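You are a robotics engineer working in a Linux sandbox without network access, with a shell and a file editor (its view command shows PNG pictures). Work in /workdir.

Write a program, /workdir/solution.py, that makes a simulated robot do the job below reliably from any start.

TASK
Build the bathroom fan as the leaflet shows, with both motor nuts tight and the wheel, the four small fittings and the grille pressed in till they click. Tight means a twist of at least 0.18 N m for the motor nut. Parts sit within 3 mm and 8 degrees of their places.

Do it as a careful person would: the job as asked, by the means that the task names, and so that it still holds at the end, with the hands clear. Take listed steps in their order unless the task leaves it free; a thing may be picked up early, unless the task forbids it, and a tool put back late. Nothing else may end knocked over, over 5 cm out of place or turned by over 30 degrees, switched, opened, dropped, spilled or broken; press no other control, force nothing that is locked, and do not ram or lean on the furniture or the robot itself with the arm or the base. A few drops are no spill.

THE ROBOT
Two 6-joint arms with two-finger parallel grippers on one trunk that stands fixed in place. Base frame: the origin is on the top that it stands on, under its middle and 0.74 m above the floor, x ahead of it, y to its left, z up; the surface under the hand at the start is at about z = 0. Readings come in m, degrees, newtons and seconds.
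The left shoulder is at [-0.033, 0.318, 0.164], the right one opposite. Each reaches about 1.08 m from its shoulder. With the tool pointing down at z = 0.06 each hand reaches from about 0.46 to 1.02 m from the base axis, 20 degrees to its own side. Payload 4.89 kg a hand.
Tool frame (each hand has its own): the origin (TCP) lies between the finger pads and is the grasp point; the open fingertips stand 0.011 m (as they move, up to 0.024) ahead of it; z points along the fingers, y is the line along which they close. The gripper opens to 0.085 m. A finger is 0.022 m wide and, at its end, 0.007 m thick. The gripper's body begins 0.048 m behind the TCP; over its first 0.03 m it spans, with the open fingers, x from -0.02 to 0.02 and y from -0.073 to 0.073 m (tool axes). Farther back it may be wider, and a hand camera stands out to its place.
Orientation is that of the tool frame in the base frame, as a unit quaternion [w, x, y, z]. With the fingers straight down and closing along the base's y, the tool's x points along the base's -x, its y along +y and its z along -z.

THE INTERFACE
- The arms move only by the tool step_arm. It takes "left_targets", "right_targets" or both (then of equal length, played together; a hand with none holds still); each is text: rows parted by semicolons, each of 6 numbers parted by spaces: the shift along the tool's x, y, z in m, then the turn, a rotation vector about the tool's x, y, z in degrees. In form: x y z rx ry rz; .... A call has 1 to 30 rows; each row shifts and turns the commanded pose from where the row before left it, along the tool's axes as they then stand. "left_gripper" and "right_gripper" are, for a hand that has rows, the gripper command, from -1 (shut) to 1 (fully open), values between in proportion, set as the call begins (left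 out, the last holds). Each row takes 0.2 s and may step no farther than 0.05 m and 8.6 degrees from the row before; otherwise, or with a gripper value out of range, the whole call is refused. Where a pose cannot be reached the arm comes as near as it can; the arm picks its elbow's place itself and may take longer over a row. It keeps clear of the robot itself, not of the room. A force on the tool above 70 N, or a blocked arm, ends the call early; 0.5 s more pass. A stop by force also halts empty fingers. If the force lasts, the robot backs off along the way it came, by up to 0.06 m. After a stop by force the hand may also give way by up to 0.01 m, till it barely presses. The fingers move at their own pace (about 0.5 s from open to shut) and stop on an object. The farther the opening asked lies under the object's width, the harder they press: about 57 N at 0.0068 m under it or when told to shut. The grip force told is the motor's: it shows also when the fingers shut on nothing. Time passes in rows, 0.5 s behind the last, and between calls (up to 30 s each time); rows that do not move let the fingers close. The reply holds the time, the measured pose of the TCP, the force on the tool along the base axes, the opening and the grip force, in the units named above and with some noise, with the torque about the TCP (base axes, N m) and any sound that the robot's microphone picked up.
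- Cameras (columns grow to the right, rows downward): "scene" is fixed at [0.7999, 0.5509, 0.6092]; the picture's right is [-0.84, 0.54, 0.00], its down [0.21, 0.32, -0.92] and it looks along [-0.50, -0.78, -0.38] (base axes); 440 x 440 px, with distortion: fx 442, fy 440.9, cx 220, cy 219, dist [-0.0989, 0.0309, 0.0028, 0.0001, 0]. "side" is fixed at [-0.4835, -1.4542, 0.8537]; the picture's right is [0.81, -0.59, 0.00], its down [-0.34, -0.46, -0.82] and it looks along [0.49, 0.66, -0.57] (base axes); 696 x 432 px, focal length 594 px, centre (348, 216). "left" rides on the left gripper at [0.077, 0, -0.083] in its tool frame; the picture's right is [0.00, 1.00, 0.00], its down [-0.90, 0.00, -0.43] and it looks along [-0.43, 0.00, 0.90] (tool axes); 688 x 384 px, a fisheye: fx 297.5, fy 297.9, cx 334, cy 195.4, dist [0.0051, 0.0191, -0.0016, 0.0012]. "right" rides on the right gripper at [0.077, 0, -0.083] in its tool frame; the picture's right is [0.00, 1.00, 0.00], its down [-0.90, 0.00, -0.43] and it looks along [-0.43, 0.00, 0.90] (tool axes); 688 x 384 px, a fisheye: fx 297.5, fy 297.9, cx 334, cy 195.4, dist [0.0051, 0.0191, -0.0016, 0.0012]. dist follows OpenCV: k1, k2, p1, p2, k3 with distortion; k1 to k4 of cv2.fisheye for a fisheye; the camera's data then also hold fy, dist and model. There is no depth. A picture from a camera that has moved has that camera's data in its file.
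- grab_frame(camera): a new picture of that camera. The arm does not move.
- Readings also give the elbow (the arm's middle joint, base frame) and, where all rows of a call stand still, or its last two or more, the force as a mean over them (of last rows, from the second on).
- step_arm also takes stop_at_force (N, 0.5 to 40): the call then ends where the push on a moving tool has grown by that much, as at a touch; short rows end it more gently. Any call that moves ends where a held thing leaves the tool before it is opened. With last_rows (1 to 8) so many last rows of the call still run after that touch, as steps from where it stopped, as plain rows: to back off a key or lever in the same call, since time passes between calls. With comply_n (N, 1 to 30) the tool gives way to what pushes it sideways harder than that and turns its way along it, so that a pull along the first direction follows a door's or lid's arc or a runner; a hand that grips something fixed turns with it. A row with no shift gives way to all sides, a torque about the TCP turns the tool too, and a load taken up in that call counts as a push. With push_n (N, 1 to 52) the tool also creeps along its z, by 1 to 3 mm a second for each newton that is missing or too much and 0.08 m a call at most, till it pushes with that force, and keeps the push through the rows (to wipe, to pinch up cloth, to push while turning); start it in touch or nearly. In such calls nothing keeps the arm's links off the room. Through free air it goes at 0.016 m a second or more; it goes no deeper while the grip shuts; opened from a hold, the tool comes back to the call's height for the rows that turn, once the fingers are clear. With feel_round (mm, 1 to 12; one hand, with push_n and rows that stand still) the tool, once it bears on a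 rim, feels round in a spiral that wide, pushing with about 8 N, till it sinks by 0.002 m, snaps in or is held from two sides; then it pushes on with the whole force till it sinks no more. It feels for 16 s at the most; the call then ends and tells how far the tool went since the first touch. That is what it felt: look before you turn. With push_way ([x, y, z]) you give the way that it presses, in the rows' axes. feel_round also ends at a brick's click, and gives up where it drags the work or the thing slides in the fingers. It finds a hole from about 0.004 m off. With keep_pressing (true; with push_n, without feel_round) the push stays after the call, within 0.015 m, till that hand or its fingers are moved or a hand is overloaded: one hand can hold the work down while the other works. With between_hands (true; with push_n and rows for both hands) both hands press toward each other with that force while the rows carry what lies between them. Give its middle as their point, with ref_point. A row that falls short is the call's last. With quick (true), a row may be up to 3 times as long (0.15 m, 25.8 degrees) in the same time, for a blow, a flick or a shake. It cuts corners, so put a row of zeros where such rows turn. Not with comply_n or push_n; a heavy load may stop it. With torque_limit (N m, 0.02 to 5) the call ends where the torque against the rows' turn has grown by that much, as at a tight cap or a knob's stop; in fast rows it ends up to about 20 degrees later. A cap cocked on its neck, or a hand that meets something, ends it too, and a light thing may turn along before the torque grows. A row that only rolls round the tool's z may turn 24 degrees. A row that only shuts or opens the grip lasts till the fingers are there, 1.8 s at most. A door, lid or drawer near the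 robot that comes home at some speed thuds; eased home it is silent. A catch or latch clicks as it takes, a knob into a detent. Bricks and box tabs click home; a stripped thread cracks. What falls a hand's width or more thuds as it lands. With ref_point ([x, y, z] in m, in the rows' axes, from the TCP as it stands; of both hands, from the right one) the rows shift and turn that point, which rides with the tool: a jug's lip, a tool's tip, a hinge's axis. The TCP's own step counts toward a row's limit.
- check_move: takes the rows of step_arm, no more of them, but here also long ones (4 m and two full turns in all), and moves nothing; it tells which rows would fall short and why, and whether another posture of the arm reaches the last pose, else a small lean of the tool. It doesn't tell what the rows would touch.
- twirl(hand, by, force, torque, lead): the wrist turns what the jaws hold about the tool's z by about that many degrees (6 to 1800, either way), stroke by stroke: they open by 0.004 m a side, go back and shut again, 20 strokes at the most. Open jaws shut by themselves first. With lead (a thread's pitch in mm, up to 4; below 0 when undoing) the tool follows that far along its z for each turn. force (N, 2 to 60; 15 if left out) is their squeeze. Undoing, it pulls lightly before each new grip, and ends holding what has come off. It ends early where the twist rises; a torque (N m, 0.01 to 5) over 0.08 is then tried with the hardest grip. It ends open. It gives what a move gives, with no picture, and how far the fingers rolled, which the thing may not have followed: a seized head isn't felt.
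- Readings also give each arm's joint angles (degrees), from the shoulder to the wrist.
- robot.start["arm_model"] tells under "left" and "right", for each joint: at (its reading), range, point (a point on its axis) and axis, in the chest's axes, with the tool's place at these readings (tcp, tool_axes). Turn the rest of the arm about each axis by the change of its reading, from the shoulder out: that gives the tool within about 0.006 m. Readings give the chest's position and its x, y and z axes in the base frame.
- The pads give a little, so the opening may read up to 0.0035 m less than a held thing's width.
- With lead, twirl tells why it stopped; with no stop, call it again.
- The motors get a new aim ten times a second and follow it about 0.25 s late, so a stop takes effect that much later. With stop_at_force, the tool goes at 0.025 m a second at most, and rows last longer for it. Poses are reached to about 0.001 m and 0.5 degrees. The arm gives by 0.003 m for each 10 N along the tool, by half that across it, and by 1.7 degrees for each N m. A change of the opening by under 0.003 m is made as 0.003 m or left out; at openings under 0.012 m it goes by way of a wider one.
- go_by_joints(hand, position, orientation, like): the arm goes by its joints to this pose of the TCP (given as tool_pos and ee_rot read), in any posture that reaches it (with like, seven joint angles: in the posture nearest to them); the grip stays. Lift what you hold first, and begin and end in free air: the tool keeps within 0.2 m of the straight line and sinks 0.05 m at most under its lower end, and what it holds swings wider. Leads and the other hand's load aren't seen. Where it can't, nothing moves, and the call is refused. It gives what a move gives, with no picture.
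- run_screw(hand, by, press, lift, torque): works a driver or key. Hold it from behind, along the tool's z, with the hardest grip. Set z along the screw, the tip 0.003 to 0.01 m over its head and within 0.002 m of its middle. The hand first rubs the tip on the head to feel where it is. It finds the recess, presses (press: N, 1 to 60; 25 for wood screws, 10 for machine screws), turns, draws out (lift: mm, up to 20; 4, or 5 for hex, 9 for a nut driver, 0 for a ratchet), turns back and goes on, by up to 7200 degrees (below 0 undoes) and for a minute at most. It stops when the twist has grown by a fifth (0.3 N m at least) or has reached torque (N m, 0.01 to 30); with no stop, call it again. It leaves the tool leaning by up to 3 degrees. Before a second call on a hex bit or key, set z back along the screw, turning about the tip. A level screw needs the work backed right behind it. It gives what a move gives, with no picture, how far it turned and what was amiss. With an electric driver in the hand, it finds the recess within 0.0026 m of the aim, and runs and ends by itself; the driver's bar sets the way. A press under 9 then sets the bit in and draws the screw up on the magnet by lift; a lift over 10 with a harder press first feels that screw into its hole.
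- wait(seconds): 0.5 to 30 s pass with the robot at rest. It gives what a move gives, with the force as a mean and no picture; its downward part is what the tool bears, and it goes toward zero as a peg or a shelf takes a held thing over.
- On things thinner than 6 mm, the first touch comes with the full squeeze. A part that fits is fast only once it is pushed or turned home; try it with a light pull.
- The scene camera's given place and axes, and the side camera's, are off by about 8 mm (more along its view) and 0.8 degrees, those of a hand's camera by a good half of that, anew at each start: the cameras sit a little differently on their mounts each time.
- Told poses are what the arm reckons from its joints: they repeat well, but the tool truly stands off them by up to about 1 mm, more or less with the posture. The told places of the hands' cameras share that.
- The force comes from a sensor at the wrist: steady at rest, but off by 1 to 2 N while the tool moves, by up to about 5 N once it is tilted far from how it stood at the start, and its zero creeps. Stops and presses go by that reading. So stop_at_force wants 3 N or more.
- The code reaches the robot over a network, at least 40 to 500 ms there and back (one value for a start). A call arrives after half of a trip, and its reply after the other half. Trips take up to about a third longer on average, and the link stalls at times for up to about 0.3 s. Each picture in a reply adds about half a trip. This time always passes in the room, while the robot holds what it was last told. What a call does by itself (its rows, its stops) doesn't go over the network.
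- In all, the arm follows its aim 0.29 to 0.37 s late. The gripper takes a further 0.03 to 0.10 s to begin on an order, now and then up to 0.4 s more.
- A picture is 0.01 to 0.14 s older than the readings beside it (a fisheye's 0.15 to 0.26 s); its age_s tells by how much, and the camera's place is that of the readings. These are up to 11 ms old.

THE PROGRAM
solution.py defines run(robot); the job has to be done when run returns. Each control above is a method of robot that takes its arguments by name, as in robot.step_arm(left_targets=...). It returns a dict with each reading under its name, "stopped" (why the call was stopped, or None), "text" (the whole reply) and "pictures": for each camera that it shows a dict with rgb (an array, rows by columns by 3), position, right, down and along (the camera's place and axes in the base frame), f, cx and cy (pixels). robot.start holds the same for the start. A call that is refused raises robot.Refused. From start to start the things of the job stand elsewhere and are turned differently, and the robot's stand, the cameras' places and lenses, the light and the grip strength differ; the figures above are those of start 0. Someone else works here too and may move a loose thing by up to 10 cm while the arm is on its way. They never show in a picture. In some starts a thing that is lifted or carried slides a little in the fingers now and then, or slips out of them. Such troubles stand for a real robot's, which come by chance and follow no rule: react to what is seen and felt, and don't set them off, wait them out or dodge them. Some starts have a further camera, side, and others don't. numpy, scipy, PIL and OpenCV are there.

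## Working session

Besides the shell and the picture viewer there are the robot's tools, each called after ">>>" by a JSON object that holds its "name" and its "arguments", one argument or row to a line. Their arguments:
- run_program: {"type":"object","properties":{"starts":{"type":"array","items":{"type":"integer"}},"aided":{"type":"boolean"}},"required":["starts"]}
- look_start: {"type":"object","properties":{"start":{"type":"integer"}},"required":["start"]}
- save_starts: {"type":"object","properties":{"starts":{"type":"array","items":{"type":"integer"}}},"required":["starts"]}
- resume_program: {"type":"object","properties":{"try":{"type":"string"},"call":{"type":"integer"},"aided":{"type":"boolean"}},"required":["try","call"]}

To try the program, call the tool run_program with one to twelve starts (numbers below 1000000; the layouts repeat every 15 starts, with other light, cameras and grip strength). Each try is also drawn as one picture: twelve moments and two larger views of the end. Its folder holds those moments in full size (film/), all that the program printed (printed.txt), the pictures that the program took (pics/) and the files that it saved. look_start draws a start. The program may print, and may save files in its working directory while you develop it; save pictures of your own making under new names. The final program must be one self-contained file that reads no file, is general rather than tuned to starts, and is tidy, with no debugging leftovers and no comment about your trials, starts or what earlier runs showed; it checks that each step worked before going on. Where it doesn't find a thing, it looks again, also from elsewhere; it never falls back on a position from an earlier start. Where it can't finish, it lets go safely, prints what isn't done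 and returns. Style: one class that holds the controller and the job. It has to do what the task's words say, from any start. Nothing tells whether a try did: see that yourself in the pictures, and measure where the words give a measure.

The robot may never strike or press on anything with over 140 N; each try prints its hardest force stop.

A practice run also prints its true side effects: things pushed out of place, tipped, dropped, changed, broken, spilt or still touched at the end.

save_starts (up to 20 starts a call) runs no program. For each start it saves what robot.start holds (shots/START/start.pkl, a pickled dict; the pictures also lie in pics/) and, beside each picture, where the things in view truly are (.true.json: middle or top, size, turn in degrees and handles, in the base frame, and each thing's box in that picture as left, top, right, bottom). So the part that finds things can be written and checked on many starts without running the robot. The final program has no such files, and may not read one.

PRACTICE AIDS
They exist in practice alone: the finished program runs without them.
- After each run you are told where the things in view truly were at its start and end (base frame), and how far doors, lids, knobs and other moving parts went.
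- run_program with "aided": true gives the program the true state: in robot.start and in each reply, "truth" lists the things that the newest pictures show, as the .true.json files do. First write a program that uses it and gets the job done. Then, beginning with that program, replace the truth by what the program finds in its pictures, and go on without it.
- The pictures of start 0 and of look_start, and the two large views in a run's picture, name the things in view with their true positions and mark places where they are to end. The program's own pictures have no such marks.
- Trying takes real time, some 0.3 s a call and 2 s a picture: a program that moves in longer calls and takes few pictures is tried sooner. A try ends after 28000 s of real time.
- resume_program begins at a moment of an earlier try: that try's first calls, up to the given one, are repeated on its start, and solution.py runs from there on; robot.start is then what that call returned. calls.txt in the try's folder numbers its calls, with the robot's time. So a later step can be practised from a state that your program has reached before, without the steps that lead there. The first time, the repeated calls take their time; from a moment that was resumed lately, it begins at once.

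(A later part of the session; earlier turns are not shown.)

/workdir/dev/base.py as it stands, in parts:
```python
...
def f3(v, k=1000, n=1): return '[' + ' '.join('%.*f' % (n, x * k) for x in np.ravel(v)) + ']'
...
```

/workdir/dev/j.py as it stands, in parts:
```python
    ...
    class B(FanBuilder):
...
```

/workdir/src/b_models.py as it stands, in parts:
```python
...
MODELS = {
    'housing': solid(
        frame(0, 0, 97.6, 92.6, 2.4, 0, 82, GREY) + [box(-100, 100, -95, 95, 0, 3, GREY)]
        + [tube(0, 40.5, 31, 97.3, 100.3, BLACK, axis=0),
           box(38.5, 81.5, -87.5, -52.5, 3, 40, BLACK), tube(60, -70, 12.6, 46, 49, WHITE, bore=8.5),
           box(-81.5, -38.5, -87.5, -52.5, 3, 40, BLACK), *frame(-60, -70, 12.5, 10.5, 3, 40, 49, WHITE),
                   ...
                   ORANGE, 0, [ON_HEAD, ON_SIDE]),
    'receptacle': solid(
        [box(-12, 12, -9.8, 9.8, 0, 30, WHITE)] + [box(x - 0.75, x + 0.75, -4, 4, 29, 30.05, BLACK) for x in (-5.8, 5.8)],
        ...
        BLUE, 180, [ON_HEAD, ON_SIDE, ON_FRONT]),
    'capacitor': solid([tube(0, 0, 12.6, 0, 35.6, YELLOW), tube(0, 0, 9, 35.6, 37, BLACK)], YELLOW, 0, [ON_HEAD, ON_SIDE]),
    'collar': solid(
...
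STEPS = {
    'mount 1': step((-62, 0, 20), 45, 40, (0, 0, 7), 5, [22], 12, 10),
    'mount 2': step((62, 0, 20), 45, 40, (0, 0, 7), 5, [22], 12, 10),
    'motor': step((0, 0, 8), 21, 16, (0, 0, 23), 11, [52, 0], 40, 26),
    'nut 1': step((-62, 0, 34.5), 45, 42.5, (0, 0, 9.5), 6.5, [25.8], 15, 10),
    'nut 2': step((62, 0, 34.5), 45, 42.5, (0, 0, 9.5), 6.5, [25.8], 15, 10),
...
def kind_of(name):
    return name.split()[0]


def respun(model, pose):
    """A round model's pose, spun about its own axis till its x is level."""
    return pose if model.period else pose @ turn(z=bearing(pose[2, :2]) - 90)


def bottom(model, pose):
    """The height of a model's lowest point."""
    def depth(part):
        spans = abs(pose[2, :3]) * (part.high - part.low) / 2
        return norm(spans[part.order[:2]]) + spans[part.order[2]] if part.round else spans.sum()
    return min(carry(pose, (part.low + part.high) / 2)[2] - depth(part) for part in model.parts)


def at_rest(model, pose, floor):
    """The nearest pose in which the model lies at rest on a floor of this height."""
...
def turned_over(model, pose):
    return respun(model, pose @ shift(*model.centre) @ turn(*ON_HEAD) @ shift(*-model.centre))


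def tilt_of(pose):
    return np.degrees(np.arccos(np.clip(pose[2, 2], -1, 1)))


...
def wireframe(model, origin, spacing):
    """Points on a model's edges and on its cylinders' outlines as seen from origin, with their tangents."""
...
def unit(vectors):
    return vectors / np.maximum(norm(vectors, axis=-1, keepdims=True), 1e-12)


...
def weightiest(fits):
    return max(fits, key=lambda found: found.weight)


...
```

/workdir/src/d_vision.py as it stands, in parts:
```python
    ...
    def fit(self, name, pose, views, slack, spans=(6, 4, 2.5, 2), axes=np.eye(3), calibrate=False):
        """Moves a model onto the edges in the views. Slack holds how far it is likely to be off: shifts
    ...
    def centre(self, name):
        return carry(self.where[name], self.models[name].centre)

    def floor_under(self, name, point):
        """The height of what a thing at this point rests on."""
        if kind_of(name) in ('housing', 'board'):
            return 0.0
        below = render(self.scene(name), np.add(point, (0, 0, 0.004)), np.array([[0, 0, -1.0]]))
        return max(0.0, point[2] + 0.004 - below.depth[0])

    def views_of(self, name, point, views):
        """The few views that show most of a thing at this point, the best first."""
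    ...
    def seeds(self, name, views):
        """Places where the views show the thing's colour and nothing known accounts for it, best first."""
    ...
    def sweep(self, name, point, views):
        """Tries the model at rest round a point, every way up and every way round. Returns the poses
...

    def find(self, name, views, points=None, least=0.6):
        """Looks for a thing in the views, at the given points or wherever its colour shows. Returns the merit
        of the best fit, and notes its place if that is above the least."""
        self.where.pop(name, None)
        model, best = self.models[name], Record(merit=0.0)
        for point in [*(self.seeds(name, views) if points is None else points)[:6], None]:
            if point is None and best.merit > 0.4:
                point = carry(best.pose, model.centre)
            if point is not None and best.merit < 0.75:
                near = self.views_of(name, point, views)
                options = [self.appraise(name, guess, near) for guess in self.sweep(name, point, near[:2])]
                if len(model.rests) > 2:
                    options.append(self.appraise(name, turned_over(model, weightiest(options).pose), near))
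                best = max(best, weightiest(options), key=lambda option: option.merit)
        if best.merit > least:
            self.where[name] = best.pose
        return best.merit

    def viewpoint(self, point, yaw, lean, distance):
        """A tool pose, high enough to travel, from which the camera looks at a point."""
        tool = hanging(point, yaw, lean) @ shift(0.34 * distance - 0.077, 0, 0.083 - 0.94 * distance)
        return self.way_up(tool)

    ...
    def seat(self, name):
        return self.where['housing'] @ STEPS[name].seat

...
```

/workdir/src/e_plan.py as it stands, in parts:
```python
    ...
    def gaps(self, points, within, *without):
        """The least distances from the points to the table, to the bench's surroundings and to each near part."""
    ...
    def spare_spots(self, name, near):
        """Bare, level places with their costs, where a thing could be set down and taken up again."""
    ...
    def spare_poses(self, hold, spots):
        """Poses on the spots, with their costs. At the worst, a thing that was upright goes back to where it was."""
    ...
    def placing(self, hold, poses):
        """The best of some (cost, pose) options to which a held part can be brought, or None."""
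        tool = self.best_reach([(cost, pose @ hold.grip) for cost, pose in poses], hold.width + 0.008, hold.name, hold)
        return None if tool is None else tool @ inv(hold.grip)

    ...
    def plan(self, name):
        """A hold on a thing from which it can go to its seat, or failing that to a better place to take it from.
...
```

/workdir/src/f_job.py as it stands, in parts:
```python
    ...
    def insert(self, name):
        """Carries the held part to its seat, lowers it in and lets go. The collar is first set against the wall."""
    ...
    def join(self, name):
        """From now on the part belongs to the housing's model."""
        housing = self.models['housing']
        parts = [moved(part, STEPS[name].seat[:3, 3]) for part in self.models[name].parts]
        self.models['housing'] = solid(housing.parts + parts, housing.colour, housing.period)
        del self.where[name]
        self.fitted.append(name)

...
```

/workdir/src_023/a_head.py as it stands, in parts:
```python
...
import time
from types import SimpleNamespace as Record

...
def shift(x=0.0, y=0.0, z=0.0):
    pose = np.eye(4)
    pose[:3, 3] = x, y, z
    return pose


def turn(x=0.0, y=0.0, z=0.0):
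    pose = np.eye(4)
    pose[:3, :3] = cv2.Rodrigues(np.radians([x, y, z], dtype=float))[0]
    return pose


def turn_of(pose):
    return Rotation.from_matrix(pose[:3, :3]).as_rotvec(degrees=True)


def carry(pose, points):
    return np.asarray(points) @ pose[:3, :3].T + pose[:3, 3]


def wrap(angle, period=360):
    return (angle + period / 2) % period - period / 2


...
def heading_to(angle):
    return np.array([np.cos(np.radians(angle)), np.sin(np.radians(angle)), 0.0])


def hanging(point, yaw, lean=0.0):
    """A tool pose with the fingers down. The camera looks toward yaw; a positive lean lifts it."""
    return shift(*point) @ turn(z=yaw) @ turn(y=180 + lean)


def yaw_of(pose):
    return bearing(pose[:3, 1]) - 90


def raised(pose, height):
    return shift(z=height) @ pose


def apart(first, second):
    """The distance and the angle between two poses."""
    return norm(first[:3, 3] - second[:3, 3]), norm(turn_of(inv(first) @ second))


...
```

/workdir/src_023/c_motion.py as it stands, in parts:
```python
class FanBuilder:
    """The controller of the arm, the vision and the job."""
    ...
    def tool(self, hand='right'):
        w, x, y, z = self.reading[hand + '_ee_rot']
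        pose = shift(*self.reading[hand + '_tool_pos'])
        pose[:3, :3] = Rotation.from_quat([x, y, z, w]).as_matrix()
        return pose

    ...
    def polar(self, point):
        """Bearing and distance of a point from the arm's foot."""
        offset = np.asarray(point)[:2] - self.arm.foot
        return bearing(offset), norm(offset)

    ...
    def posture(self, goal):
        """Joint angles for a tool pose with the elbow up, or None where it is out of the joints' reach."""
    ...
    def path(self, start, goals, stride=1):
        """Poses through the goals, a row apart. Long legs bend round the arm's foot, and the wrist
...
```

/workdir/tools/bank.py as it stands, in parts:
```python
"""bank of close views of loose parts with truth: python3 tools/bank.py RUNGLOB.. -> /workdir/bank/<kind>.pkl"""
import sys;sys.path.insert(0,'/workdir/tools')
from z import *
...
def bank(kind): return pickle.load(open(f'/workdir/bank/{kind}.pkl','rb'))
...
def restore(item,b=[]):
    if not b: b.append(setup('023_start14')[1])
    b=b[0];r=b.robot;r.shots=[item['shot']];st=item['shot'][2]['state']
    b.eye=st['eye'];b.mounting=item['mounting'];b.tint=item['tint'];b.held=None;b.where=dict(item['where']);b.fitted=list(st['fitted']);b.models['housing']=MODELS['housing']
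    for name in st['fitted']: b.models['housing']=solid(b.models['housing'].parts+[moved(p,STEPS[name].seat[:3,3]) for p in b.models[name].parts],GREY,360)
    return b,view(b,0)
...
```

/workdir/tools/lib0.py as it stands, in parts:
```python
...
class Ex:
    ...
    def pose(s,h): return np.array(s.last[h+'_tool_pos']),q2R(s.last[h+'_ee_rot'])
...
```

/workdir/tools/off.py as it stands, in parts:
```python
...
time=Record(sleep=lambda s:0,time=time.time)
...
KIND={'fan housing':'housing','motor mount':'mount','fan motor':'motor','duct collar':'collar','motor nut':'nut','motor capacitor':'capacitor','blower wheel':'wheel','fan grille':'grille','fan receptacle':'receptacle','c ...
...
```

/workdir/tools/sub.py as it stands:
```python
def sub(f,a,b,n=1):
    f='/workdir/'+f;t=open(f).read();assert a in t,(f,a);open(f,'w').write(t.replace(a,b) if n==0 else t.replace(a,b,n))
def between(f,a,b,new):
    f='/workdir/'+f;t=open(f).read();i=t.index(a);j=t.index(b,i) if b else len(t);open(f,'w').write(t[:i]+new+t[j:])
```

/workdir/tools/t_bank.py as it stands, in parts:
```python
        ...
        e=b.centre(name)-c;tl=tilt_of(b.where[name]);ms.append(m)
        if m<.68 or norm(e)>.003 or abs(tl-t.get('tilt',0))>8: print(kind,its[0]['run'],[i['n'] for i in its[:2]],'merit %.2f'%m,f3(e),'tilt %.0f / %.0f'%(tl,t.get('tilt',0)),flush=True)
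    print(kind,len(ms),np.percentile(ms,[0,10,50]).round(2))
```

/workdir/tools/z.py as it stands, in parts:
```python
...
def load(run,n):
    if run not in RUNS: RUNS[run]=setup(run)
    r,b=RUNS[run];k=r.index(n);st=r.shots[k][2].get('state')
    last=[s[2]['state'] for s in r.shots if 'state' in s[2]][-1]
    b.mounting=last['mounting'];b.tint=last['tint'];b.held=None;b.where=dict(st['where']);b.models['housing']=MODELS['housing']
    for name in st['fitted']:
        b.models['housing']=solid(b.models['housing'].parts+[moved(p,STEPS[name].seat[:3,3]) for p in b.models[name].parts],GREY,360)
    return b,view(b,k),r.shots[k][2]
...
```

View /workdir/view/a.png

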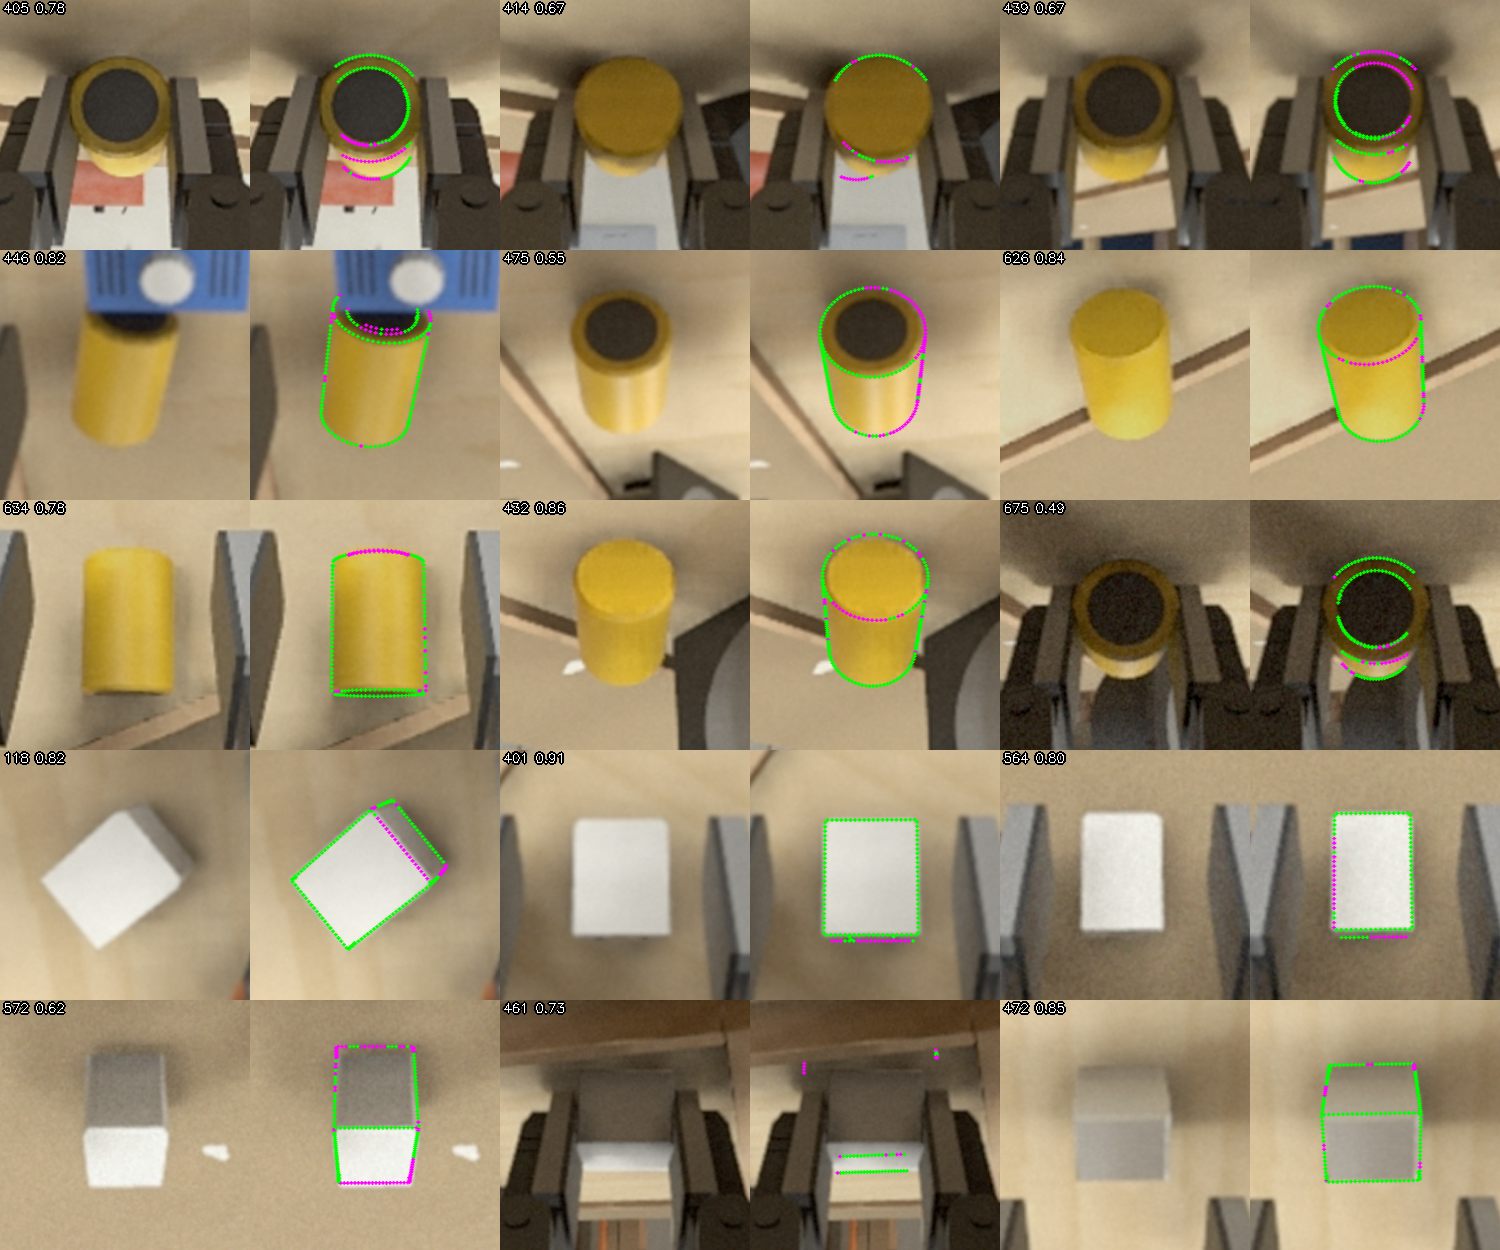

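```bash
cd /workdir && export OMP_NUM_THREADS=1 && cat > /tmp/v3.py <<'E'
import sys;sys.path.insert(0,'/workdir/tools')
from bank import *
R=[]
for kind in ('mount','nut','gland','sensor','receptacle','capacitor'):
    name=kind+' 1' if kind in('mount','nut') else kind;m=MODELS[kind]
    for it in bank(kind):
        t=it['t']
        if t.get('tilt',0)>3 and kind not in('sensor','capacitor','receptacle','gland'): continue
        b,v=restore(it);c=np.array(t['centre']);b.fitted=[]
        if norm(c-v.tool[:3,3])<.03: continue
        if t.get('tilt',0)<3: P=shift(*c)@turn(z=t['yaw'])@shift(*-m.centre)
        else:
            if b.find(name,[v],[c])<.6: continue
            P=b.where.pop(name);P=shift(*(c-carry(P,m.centre)))@P
        f=b.fit(name,P,[v],(5,5,0,0,0,3),(6,4,2.5,2))
        if f.share<.6: continue
        # error in the picture, as angles
        a=carry(inv(v.pose),c);e=carry(inv(v.pose),carry(f.pose,m.centre));d=norm(a);e=e/norm(e)*d-a
        ray=unit(c-v.pose[:3,3])
        R.append((it['run'],kind,np.degrees(np.arcsin(v.tool[2,0])),np.degrees(np.arccos(-ray[2])),d*1000,e[0]*1000,e[1]*1000,b.polar(v.tool[:3,3])[1],wrap(yaw_of(v.tool)-b.polar(v.tool[:3,3])[0]),*(1000*(carry(f.pose,m.centre)-c)[:2]),f.share))
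pickle.dump(R,open('/tmp/err.pkl','wb'))
A=np.array([r[2:] for r in R])
for lo,hi in ((-70,-30),(-30,-5),(-5,5),(5,25),(25,42),(42,70)):
    s=(A[:,0]>=lo)&(A[:,0]<hi)
    if s.any(): print(lo,hi,s.sum(),'view angle %.0f d %.0f'%(A[s,1].mean(),A[s,2].mean()),'right %.2f+-%.2f down %.2f+-%.2f'%(A[s,3].mean(),A[s,3].std(),A[s,4].mean(),A[s,4].std()),'world',A[s,7:9].mean(0).round(2),A[s,7:9].std(0).round(2))
E
python3 /tmp/v3.py
```

```text
-70 -30 38 view angle 58 d 157 right 0.03+-0.66 down -0.91+-0.52 world [-0.61  1.1 ] [1.37 1.  ]
-30 -5 13 view angle 42 d 183 right -0.09+-1.02 down -0.94+-0.43 world [-0.08  1.07] [1.43 0.46]
-5 5 183 view angle 27 d 174 right -0.07+-0.74 down -0.34+-0.70 world [-0.34  0.14] [0.8  0.74]
5 25 48 view angle 12 d 175 right -0.05+-0.59 down 0.12+-0.75 world [0.19 0.13] [0.81 0.5 ]
25 42 13 view angle 10 d 177 right -0.02+-0.74 down 0.73+-0.66 world [-0.12  0.67] [0.71 0.78]
42 70 38 view angle 13 d 182 right -0.25+-0.80 down 0.93+-0.82 world [-0.52 -0.22] [1.27 0.72]
```

```bash
cd /workdir && export OMP_NUM_THREADS=1 && cat > /tmp/v4.py <<'E'
import sys;sys.path.insert(0,'/workdir/tools')
from bank import *
X=[];Y=[];K=[];M={}
for kind in ('mount','nut','gland','sensor','receptacle','capacitor','motor','wheel','collar'):
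    name=kind+' 1' if kind in('mount','nut') else kind;m=MODELS[kind]
    for it in bank(kind):
        t=it['t'];M[it['run']]=np.r_[it['mounting'][:3,3]*1000,turn_of(it['mounting'])]
        if t.get('tilt',0)>.5 and kind not in('sensor','capacitor','receptacle','gland'): continue
        b,v=restore(it);c=np.array(t['centre']);b.fitted=[]
        if norm(c-v.tool[:3,3])<.03: continue
        if t.get('tilt',0)<3: P=shift(*c)@turn(z=t['yaw'])@shift(*-m.centre)
        else:
            if b.find(name,[v],[c])<.6: continue
            P=b.where.pop(name);P=shift(*(c-carry(P,m.centre)))@P
        f=b.fit(name,P,[v],(5,5,5,0,0,3),(6,4,2.5,2))
        if f.share<.6: continue
        a=carry(inv(v.pose),c);e=carry(inv(v.pose),carry(f.pose,m.centre))-a
        K.append((kind,it['run'],a,e,v.pose[2,:3],v.tool[2,0],t.get('tilt',0)))
pickle.dump(K,open('/tmp/err.pkl','wb'))
M=np.array(list(M.values()));print(len(M),M.mean(0).round(2),M.std(0).round(2))
for kind in dict.fromkeys(k[0] for k in K):
    S=[k for k in K if k[0]==kind];al=np.array([1000*k[3]@unit(k[2]) for k in S]);print(kind,len(S),'along %.2f+-%.2f'%(al.mean(),al.std()))
A=[];B=[]
for kind,run,a,e,up,s,tl in K:
    r=unit(a);x=unit(np.cross((0,1,0),r));y=np.cross(r,x)
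    for d in (x,y): A.append(np.r_[d,np.cross(a,d)*17.45,up@d,np.cross(a,d)[0]*17.45*s]);B.append(1000*e@d)
A=np.array(A);B=np.array(B)
for cols in ([6],[3,6],[3,7],[1,3,6],[1,2,3,6],[1,2,3,6,7],[0,1,2,3,4,5,6,7]):
    w=np.linalg.lstsq(A[:,cols],B,rcond=None)[0];print(cols,w.round(2),'res %.2f of %.2f'%((B-A[:,cols]@w)[1::2].std(),np.sqrt((B[1::2]**2).mean())))
E
python3 /tmp/v4.py
```

```text
24 [-0.27 -0.46 -0.84 -0.05  0.19  0.14] [3.46 2.69 3.83 0.29 0.33 0.25]
mount 57 along -0.16+-0.61
nut 110 along 1.40+-2.05
gland 20 along 0.03+-0.77
sensor 30 along -0.11+-0.82
receptacle 56 along -1.94+-1.61
capacitor 60 along 1.32+-1.37
motor 25 along -0.27+-0.34
wheel 26 along -0.05+-0.29
collar 36 along -0.17+-0.78
[6] [-0.94] res 0.74 of 0.89
[3, 6] [-0.09 -1.35] res 0.72 of 0.89
[3, 7] [ 0.1  -0.48] res 0.70 of 0.89
[1, 3, 6] [ 0.09 -0.06 -1.36] res 0.72 of 0.89
[1, 2, 3, 6] [ 0.4  -1.74  0.03 -1.49] res 0.69 of 0.89
[1, 2, 3, 6, 7] [ 0.78 -2.3   0.06 -2.2   0.22] res 0.69 of 0.89
[0, 1, 2, 3, 4, 5, 6, 7] [-0.2   0.74 -2.22  0.06  0.05  0.13 -2.1   0.19] res 0.69 of 0.89
```

```bash
cd /workdir && export OMP_NUM_THREADS=1 && python3 - <<'E'
import sys;sys.path.insert(0,'/workdir/tools')
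from sub import *
f='src/d_vision.py'
between(f,"    def appraise(self","        middle = carry(found.pose, model.centre)",'''    def fit_leaning(self, name, pose, views):
        """Fits a thing at any tilt, and tells by how many surfaces it would then be borne."""
        model = self.models[name]
        outline = wireframe(model, model.centre, 0.003)[0]
        pose = self.fit(name, pose, views, (5, 5, 5, 25, 25, 25), (6, 5, 4, 3, 2.5)).pose
        pose = raised(pose, -self.gaps(carry(pose, outline), 0.02, name).min())
        found = self.fit(name, pose, views, (3, 3, 0.5, 8, 8, 8), (4, 3, 2.5, 2))
        found.pose, found.share = respun(model, found.pose), found.share - 0.08
        return found, (self.gaps(carry(found.pose, outline), 0.02, name) < 0.004).sum()

    def appraise(self, name, pose, views):
        """Fits a thing that lies loose: flat if that suits the views, and else leaning on something."""
        model = self.models[name]
        spans = (8, 6, 4, 2.5, 2) if model.radius > 0.05 else (5, 3.5, 2.5, 2)
        flat = at_rest(model, pose, self.floor_under(name, carry(pose, model.centre)))
        found = self.fit(name, flat, views, (5, 5, 0, 0, 0, 8), spans)
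        if 0.3 < found.share < 0.8 and len(views) > 1 and name in STEPS:
            leaning, supports = self.fit_leaning(name, pose, views)
            distance, angle = apart(at_rest(model, leaning.pose, bottom(model, flat)), leaning.pose)
            if leaning.share > found.share and supports > 1 and (angle > 7 or distance > 0.004):
                found = leaning
''')
E
cat tools/mock.py; cat > /tmp/v5.py <<'E'
import sys;sys.path.insert(0,'/workdir/tools')
from bank import *
for kind,name,keys in (('nut','nut 1',[('023_start22','192'),('023_start22','200')]),('collar','collar',[('023_start1','851'),('023_start1','855')]),('collar','collar',[('023_start1','858'),('023_start1','1019')]),('receptacle','receptacle',[('022_start4','118'),('022_start4','401')])):
    B={(i['run'],i['n']):i for i in bank(kind)};vs=[]
    for k in keys: b,v=restore(B[k]);vs.append(v)
    t=B[k]['t'];c=np.array(t['centre']);b.fitted=[]
    m=b.find(name,vs,[c],least=0);print(kind,'%.2f'%m,f3(b.centre(name)-c),tilt_of(b.where[name]),t['tilt'],list(b.where))
print([(i['run'],i['n'],i['t']['tilt']) for i in bank('nut') if 10<i['t']['tilt']<80])
E
python3 /tmp/v5.py
```

```text
"""crude offline robot: python3 tools/mock.py LAYOUT [seed for troubles]; runs solution.py (dev build) in /tmp/mockN"""
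import sys,os,json,glob,pickle,numpy as np
exec(compile(open('/workdir/solution.py').read(),'/workdir/solution.py','exec'),globals())
K={'fan housing':'housing','motor mount':'mount','fan motor':'motor','duct collar':'collar','motor nut':'nut','motor capacitor':'capacitor','blower wheel':'wheel','fan grille':'grille','fan receptacle':'receptacle','cable gland':'gland','humidity sensor':'sensor','fan parts board':'board','fan grille board':'board'}
import time as _t;time=Record(sleep=lambda s:0,process_time=_t.process_time)
class Mock:
    class Refused(Exception): pass
    def __init__(s,n,seed):
        s.start=pickle.load(open(f'/workdir/shots/{n}/start.pkl','rb'));s.b=FanBuilder(s);s.T=s.b.tool();s.g=.085;s.f=0;s.held=None;s.t=0;s.things=[];s.rng=np.random.default_rng(seed);s.trouble=seed>0
        s.pic=s.start['pictures']['right'];C=shift(*s.pic['position']);C[:3,:3]=np.transpose([s.pic[a] for a in('right','down','along')]);s.cam=inv(s.T)@C
        for f in glob.glob(f'/workdir/shots/{n}/pics/*.true.json'):
            d=json.load(open(f));d=d['things'] if isinstance(d,dict) else d
            for t in d:
                if t['name'] in K and not any(o.name==t['name'] and norm(np.subtract(o.c,t['centre']))<.008 for o in s.things):
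                    m=MODELS[K[t['name']]];yaw=0 if (t.get('tilt',0)>45 and not m.period) else t['yaw']
                    s.things.append(Record(name=t['name'],c=t['centre'],kind=K[t['name']],m=m,seat=None,P=shift(*t['centre'])@turn(z=yaw)@turn(x=t.get('tilt',0))@shift(*-m.centre)))
        if sum(t.kind=='board' for t in s.things)<2: s.things.append(Record(name='fan grille board',kind='board',m=MODELS['board'],seat=None,P=shift(.35,-.3)@turn(z=-90)))
        s.H=[t for t in s.things if t.kind=='housing'][0]
    def reply(s,stopped=None,heard=None):
        q=Rotation.from_matrix(s.T[:3,:3]).as_quat();a=s.b.posture(s.T);s.a=np.insert(a,2,0) if a is not None else s.a;s.t+=1
        d=dict(time_s=s.t,right_tool_pos=s.T[:3,3].tolist(),right_ee_rot=[q[3],*q[:3]],right_finger_gap=s.g,right_grasp_force=s.f,right_ft_force=[0,0,0],right_ft_torque=[0,0,getattr(s,'tz',0)],stopped=stopped,text=stopped or '',heard=heard)
        d['right_joint angles']=s.a.tolist();return {**{k:v for k,v in s.start.items() if k.startswith('left')},**d}
    def check_move(s,**k): return {'text':''}
    def seat_of(s,t,P,within):
        for n,j in STEPS.items():
            if kind_of(n)==t.kind and norm((s.H.P@j.seat)[:2,3]-P[:2,3])<within and (abs(P[2,2]) if t.kind=='mount' else P[2,2])>.98: return j
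    def floor(s,t,P):
        c=carry(P,t.m.centre);r=render([(o.m,o.P) for o in s.things if o is not t],c,np.array([[0,0,-1.]]));return max(0,c[2]-r.depth[0])
    def blocked(s,T,way):
        if s.held:
            t=s.held;P=T@t.rel
            if way[2]>.5: return False
            if t.kind=='collar' and way[2]>-.5: return (inv(s.H.P)@P)[0,3]<.1215
            j=s.seat_of(t,P,.0015)
            if j: return way[2]<-.5 and P[2,3]<j.seat[2,3]+.001*j.clicks+.0065*(t.kind=='nut')
            j=s.seat_of(t,P,.01)
            return P[2,3]<j.seat[2,3]+j.travel if j else way[2]<-.5 and carry(P,t.m.corners)[:,2].min()<s.floor(t,P)
        p=carry(T,hand_points(s.g));p=p[p[:,2]<p[:,2].min()+.004]
        return p[:,2].min()<0 or any(distances(t.m,carry(inv(t.P),p)).min()<0 for t in s.things if norm(t.P[:3,3]-T[:3,3])<.25)
    def drop(s):
        t,s.held,s.f=s.held,None,0;j=s.seat_of(t,t.P,.0015)
        if j: t.P[2,3]=min(t.P[2,3],j.seat[2,3]+.0065) if t.kind=='nut' else j.seat[2,3]+.001*j.clicks;t.seat=j
        else: t.P=at_rest(t.m,t.P,s.floor(t,t.P))
        if t.kind=='mount' and t.P[2,2]<-.9: t.P=turned_over(t.m,t.P)
    def twirl(s,**k):
        if s.held: z=s.held.P[2,3];t=s.held;s.drop();s.T=raised(s.T,t.P[2,3]-z)
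        s.g=.034;return s.reply('the twist at the wrist rose to the torque asked for')
    def wait(s,**k): return s.reply()
    def step_arm(s,right_targets=None,right_gripper=None,stop_at_force=None,push_n=None,feel_round=None,torque_limit=None,**k):
        if right_targets is None: return s.reply()
        R=[list(map(float,r.split())) for r in right_targets.split(';')];assert len(R)<=30
        if right_gripper is not None:
            g=(right_gripper+1)/2*.085
            if s.held and g>s.g: s.drop()
            if not s.held and g<s.g:
                tip=carry(s.T,[0,0,fingertip(s.g)-.003])
                for t in s.things:
                    line=tip+np.outer(np.arange(-s.g/2,s.g/2,.0002),s.T[:3,1]);line=np.vstack([line+d*s.T[:3,0] for d in (-.006,0,.006)]);ins=np.flatnonzero((distances(t.m,carry(inv(t.P),line)).min(0)<0).reshape(3,-1).any(0))
                    if t.kind not in('housing','board') and len(ins) and np.ptp(ins)*.0002>g:
                        g=np.ptp(ins)*.0002;s.held=t;s.f=50;t.P=shift(*(s.T[:3,1]*(s.g/2-(ins[0]+ins[-1])*.0001)))@t.P;t.rel=inv(s.T)@t.P;s.cmd=(right_gripper+1)/2*.085
            if not(s.held and g<s.g and s.held is not None and 'ins' not in dir()): s.g=g
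        if push_n:
            if s.held and feel_round:
                j=s.seat_of(s.held,s.held.P,.004)
                if j: s.T=shift(*((s.H.P@j.seat)[:3,3]-s.held.P[:3,3]+[0,0,.001*j.clicks+.0065*(s.held.kind=='nut')]))@s.T;s.held.P=s.T@s.held.rel
            elif not s.held and push_n>30:
                for t in s.things:
                    if t.seat and t.seat.clicks and norm(t.P[:2,3]-s.T[:2,3])<.01 and t.P[2,3]>t.seat.seat[2,3]+1e-4: t.P[2,3]-=.001;s.T=raised(s.T,-.001);return s.reply(None,'snap')
            return s.reply()
        s.tz=0
        if s.held and s.held.kind=='nut' and not any(R[0][:5]) and R[0][5]>0:
            j=s.seat_of(s.held,s.held.P,.003);room=(s.held.P[2,3]-j.seat[2,3])*360000;a=sum(r[5] for r in R);b=min(a,max(room,0)) if torque_limit else a
            s.T=raised(s.T@turn(z=b),-b/360000);s.held.P=s.T@s.held.rel;s.tz=max(0,b-room)*.012;return s.reply('torque' if b<a else None)
        for r in R:
            assert norm(r[:3])<=.05 and norm(r[3:])<=(8.6 if any(r[:5]) else 24),r
            n=int(norm(r[:3])/.0005)+1 if stop_at_force else 1;T0=s.T
            for i in range(1,n+1):
                T=T0@shift(*np.multiply(r[:3],i/n))@turn(*np.multiply(r[3:],i/n))
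                if stop_at_force and s.blocked(T,unit(T[:3,3]-T0[:3,3])): return s.reply('the force on the tool changed by as much as was asked')
                s.T=T
                if s.held: s.held.P=T@s.held.rel
            if s.trouble and s.held and s.rng.random()<.008:
                t=s.held;print('MOCK slip',t.kind,t.P[:3,3].round(3));t.P=shift(*s.rng.normal(0,.01,2))@t.P@shift(*t.m.centre)@t.m.rests[s.rng.integers(len(t.m.rests))]@shift(*-t.m.centre);s.drop();s.g=s.cmd;return s.reply('a held thing left the tool')
        return s.reply()
    def grab_frame(s,camera):
        C=s.T@s.cam;p=dict(s.pic,position=C[:3,3].tolist(),right=C[:3,0].tolist(),down=C[:3,1].tolist(),along=C[:3,2].tolist())
        v=Record(pose=C@shift(.002,-.003,.002)@turn(.3,-.4,.2),centre=np.array([p['cx'],p['cy']]),focal=np.array([p['f'],p['fy']]),lens=np.r_[p['dist'][::-1],1])
        r=render([(t.m,t.P) for t in s.things],v.pose[:3,3],sight(v,np.mgrid[0:384,0:688][::-1].reshape(2,-1).T))
        p['rgb']=np.clip(cv2.GaussianBlur((r.colour*r.light[:,None]).reshape(384,688,3),(0,0),.8)+s.rng.normal(0,2,(384,688,3)),0,255).astype(np.uint8)
        return {'pictures':{'right':p},'text':'','stopped':None,'truth':[dict(name=t.name,centre=carry(t.P,t.m.centre).round(4).tolist(),yaw=round(bearing(t.P[:3,0])),tilt=round(tilt_of(t.P))) for t in s.things]}
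n=int(sys.argv[1]);os.makedirs(f'/workdir/runs/mock{n}',exist_ok=True);os.chdir(f'/workdir/runs/mock{n}')
run(Mock(n,int(sys.argv[2]) if len(sys.argv)>2 else 0))
nut 0.48 [-2.9 0.3 -2.4] 0.0 30 ['foot', 'housing', 'board 1', 'board 2', 'grille', 'wheel', 'collar', 'sensor', 'capacitor', 'receptacle', 'gland', 'nut 1']
collar 0.75 [0.0 -0.3 -0.3] 100.85343582911356 101 ['foot', 'housing', 'board 1', 'board 2', 'grille', 'collar']
collar 0.75 [-0.1 0.3 -0.0] 101.10756639070402 101 ['foot', 'housing', 'board 1', 'board 2', 'grille', 'collar']
receptacle 0.78 [-1.1 0.5 -0.2] 90.0 90 ['foot', 'housing', 'board 1', 'board 2', 'grille', 'collar', 'sensor', 'capacitor', 'receptacle']
[('022_start7', '195', 30), ('022_start7', '203', 30), ('023_start22', '192', 30), ('023_start22', '200', 30)]
```

```bash
cd /workdir && export OMP_NUM_THREADS=1 && python3 - <<'E'
import sys;sys.path.insert(0,'/workdir/tools')
from sub import *
f='src/d_vision.py'
between(f,"    def find(self","    def viewpoint(",'''    def best_fit(self, name, point, views, hint=None):
        """The best fit of a loose thing round a point. A hint is a rough pose, which is also tried at a tilt."""
        model, near = self.models[name], self.views_of(name, point, views)
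        guesses = self.sweep(name, point, near[:2])
        if hint is not None and len(near) > 1 and name in STEPS:
            guesses += [shift(*point) @ turn(*28 * heading_to(way)) @ shift(*-point) @ hint for way in range(0, 360, 60)]
        fits = [self.appraise(name, guess, near) for guess in guesses]
        if len(model.rests) > 2:
            fits.append(self.appraise(name, turned_over(model, weightiest(fits).pose), near))
        return weightiest(fits)

    def find(self, name, views, points=None, least=0.6):
        """Looks for a thing in the views, at the given points or wherever its colour shows. Returns the merit
        of the best fit, and notes its place if that is above the least."""
        self.where.pop(name, None)
        best, merit = Record(merit=0.0), attrgetter('merit')
        for point in (self.seeds(name, views) if points is None else points)[:6]:
            if best.merit < 0.75:
                best = max(best, self.best_fit(name, point, views), key=merit)
        if 0.35 < best.merit < 0.75:
            best = max(best, self.best_fit(name, carry(best.pose, self.models[name].centre), views, best.pose), key=merit)
        if best.merit > least:
            self.where[name] = best.pose
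        return best.merit

''')
sub('src/a_head.py','from types import','from operator import attrgetter\nfrom types import')
sub('src/b_models.py',"max(fits, key=lambda found: found.weight)","max(fits, key=attrgetter('weight'))")
E
sed -i "s/(('nut','nut 1',\[/(('nut','nut 1',[('022_start7','195'),('022_start7','203')]),('nut','nut 1',[/" /tmp/v5.py; time python3 /tmp/v5.py
```

```text
nut 0.76 [1.5 0.2 0.4] 32.615833996150215 30 ['foot', 'housing', 'board 1', 'board 2', 'grille', 'wheel', 'collar', 'sensor', 'capacitor', 'receptacle', 'gland', 'nut 1']
nut 0.60 [-0.1 0.6 0.5] 34.86161046317513 30 ['foot', 'housing', 'board 1', 'board 2', 'grille', 'wheel', 'collar', 'sensor', 'capacitor', 'receptacle', 'gland', 'nut 1']
collar 0.75 [0.0 -0.3 -0.3] 100.85343582911356 101 ['foot', 'housing', 'board 1', 'board 2', 'grille', 'collar']
collar 0.75 [-0.1 0.3 -0.0] 101.10756639070402 101 ['foot', 'housing', 'board 1', 'board 2', 'grille', 'collar']
receptacle 0.78 [-1.1 0.5 -0.2] 90.0 90 ['foot', 'housing', 'board 1', 'board 2', 'grille', 'collar', 'sensor', 'capacitor', 'receptacle']
[('022_start7', '195', 30), ('022_start7', '203', 30), ('023_start22', '192', 30), ('023_start22', '200', 30)]
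real	0m10.225s
user	0m10.066s
sys	0m0.160s
```

```bash
cd /workdir && export OMP_NUM_THREADS=1 && cat > tools/t_drop.py <<'E'
"""planner-only drop test: python3 tools/t_drop.py seed count [names]"""
import sys;sys.path.insert(0,'/workdir/tools')
from off import *
import json
rng=np.random.default_rng(int(sys.argv[1]));names=sys.argv[3:] or list(STEPS)
class Rb:
    def __init__(s,n): s.start=pickle.load(open(f'/workdir/shots/{n}/start.pkl','rb'))
    def check_move(s,**k): return {'text':''}
def layout(n):
    b=FanBuilder(Rb(n));T=[]
    for f in glob.glob(f'/workdir/shots/{n}/pics/*.true.json'):
        d=json.load(open(f));d=d['things'] if isinstance(d,dict) else d
        for t in d:
            if t['name'] in KIND and not any(o['name']==t['name'] and norm(np.subtract(o['centre'],t['centre']))<.008 for o in T): T.append(t)
    for t in T:
        k=KIND[t['name']];m=MODELS[k];name=next(n for n in b.models if kind_of(n)==k and n not in b.where)
        b.where[name]=shift(*t['centre'])@turn(z=t['yaw'])@turn(x=t.get('tilt',0))@shift(*-m.centre)
    b.where['housing']=b.where['housing']@shift(-.0000)
    if 'board 2' not in b.where: b.where['board 2']=shift(.35,-.3)@turn(z=-90)
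    b.aim=hanging((.33,-.7,.2),0);b.reading['right_joint angles']=np.insert(b.posture(b.aim),2,0)
    return b
for trial in range(int(sys.argv[2])):
    n=int(rng.integers(15));name=names[trial%len(names)];b=layout(n);m=b.models[name]
    if any(k not in b.where for k in STEPS): continue
    for k in STEPS:
        if k==name: break
        b.join(k)
    a,z=b.centre(name),b.seat(name)[:3,3];b.where.pop(name);out=wireframe(m,m.centre,.003)[0]
    for _ in range(200):
        p=a+rng.random()*(z-a)+rng.normal(0,.025,3);k=int(rng.integers(len(m.rests)));p[2]=.07 if norm((p-b.where['housing'][:3,3])[:2])<.08 and rng.random()<.3 else .02
        P=at_rest(m,shift(*p)@turn(z=rng.random()*360)@m.rests[k]@shift(*-m.centre),b.floor_under(name,p))
        if b.gaps(carry(P,out),.02).min()>-.0003 and p[0]<.5: break
    else: continue
    b.where[name]=P;loc=carry(inv(b.where['housing']),p);inside=abs(loc[0])<.1 and abs(loc[1])<.095;seq=[];t0=time.time()
    try:
        for _ in range(5):
            h=b.plan(name);seq.append('%.0f/w%.0f/l%.0f'%(tilt_of(b.where[name]),h.width*1000,180-tilt_of(h.tool)))
            if h.direct: break
            b.held=h;del b.where[name];Q=b.placing(h,b.spare_poses(h,b.spare_spots(name,h.tool[:3,3]*(1,1,0))));b.held=None
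            if Q is None: raise RuntimeError('no room to set down')
            b.where[name]=respun(m,Q)
        else: raise RuntimeError('loop')
        res='ok'
    except RuntimeError as e: res='FAIL '+str(e)
    print(res,'|',name,'L%d'%n,'IN' if inside else 'out',f3(loc[:2],1000,0),'z%.0f'%(1000*bottom(m,P)),'tilt %.0f'%tilt_of(P),'r%.2f'%b.polar(p)[1],seq,'%.0fs'%(time.time()-t0),flush=True)
E
(timeout 560 python3 tools/t_drop.py 1 200 collar motor wheel collar > /tmp/d1.log 2>&1 &); timeout 560 python3 tools/t_drop.py 2 400 'mount 1' 'nut 1' 'nut 2' gland receptacle sensor capacitor > /tmp/d2.log 2>&1; for f in /tmp/d1.log /tmp/d2.log; do grep -c ^ok $f; grep -v ^ok $f | cut -c1-150 | head -50; done
```

```text
162
FAIL there is no room to take it | collar L4 out [-116 261] z6 tilt 90 r0.54 [] 1s
FAIL there is no room to take it | motor L5 out [-60 223] z6 tilt 128 r0.47 [] 1s
FAIL there is no room to take it | motor L5 out [-56 187] z6 tilt 128 r0.45 [] 1s
FAIL there is no room to take it | collar L10 out [206 -195] z6 tilt 90 r0.57 [] 1s
FAIL there is no room to take it | motor L2 IN [27 21] z3 tilt 90 r0.37 [] 3s
FAIL there is no room to take it | collar L13 out [116 -197] z6 tilt 90 r0.51 [] 1s
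FAIL there is no room to take it | motor L4 out [-54 290] z6 tilt 128 r0.52 [] 1s
FAIL there is no room to take it | collar L3 out [-17 -309] z6 tilt 90 r0.61 [] 1s
FAIL there is no room to take it | collar L7 out [284 -23] z6 tilt 90 r0.54 [] 1s
FAIL there is no room to take it | motor L12 out [66 263] z6 tilt 128 r0.50 [] 1s
FAIL there is no room to take it | collar L12 out [69 237] z6 tilt 90 r0.48 [] 1s
FAIL there is no room to take it | motor L0 out [299 -9] z6 tilt 128 r0.54 [] 1s
FAIL there is no room to take it | collar L0 out [247 63] z6 tilt 90 r0.53 [] 1s
FAIL there is no room to take it | motor L14 out [155 -192] z6 tilt 128 r0.49 [] 1s
FAIL there is no room to take it | collar L5 out [-117 176] z6 tilt 90 r0.50 [] 1s
FAIL there is no room to take it | motor L11 out [-270 -11] z6 tilt 128 r0.51 [] 1s
FAIL there is no room to take it | collar L1 out [332 34] z6 tilt 90 r0.63 [] 1s
FAIL there is no room to take it | collar L12 out [21 283] z6 tilt 90 r0.53 [] 1s
FAIL there is no room to take it | motor L14 IN [23 -20] z3 tilt 90 r0.33 [] 3s
FAIL there is no room to take it | collar L13 out [148 -173] z6 tilt 90 r0.52 [] 1s
FAIL there is no room to take it | collar L4 out [-77 225] z6 tilt 90 r0.48 [] 1s
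FAIL there is no room to take it | collar L8 out [-317 -79] z6 tilt 90 r0.64 [] 1s
FAIL there is no room to take it | collar L3 out [-31 -325] z6 tilt 90 r0.62 [] 1s
FAIL there is no room to take it | motor L7 out [199 -93] z6 tilt 128 r0.43 [] 1s
FAIL there is no room to take it | collar L1 out [256 27] z6 tilt 90 r0.57 [] 1s
FAIL there is no room to take it | collar L4 out [62 133] z0 tilt 90 r0.32 [] 2s
FAIL there is no room to take it | motor L0 out [193 -30] z12 tilt 128 r0.43 [] 1s
FAIL there is no room to take it | collar L11 out [-286 -87] z6 tilt 90 r0.56 [] 1s
FAIL there is no room to take it | collar L9 out [-310 -130] z6 tilt 90 r0.61 [] 1s
FAIL there is no room to take it | collar L12 out [44 372] z6 tilt 90 r0.62 [] 1s
FAIL there is no room to take it | collar L3 out [-20 -338] z6 tilt 90 r0.63 [] 1s
FAIL there is no room to take it | motor L4 out [-40 260] z6 tilt 128 r0.48 [] 1s
FAIL there is no room to take it | collar L0 out [319 47] z6 tilt 90 r0.58 [] 1s
FAIL there is no room to take it | collar L4 out [-180 322] z6 tilt 90 r0.63 [] 1s
FAIL there is no room to take it | motor L14 out [166 -167] z6 tilt 128 r0.49 [] 1s
FAIL there is no room to take it | collar L1 out [214 1] z6 tilt 90 r0.52 [] 1s
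FAIL there is no room to take it | motor L13 out [72 -168] z6 tilt 128 r0.45 [] 1s
FAIL there is no room to take it | collar L8 out [-270 -108] z6 tilt 90 r0.62 [] 1s
27
FAIL there is no room to take it | mount 1 L12 out [42 -198] z0 tilt 0 r0.13 [] 6s
FAIL there is no room to take it | nut 2 L14 out [-124 66] z0 tilt 90 r0.21 [] 7s
FAIL there is no room to take it | sensor L9 IN [11 64] z3 tilt 180 r0.27 [] 18s
FAIL there is no room to take it | nut 2 L1 IN [-61 -31] z3 tilt 90 r0.29 [] 16s
FAIL there is no room to take it | capacitor L10 out [-60 119] z0 tilt 90 r0.24 [] 12s
FAIL there is no room to take it | mount 1 L10 IN [-86 49] z3 tilt 90 r0.21 [] 7s
FAIL there is no room to take it | nut 2 L12 IN [85 -7] z3 tilt 0 r0.24 [] 42s
FAIL there is no room to take it | sensor L9 out [12 114] z0 tilt 90 r0.23 [] 8s
FAIL there is no room to take it | capacitor L2 IN [18 46] z3 tilt 0 r0.39 [] 128s
FAIL there is no room to take it | gland L8 IN [-85 -3] z3 tilt 180 r0.40 [] 93s
FAIL there is no room to take it | receptacle L12 IN [3 63] z3 tilt 90 r0.34 [] 12s
FAIL there is no room to take it | mount 1 L3 out [-103 115] z0 tilt 0 r0.18 [] 13s
FAIL there is no room to take it | nut 2 L12 out [-11 -133] z0 tilt 90 r0.21 [] 7s
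FAIL there is no room to take it | receptacle L2 IN [21 -42] z3 tilt 90 r0.32 [] 15s
```

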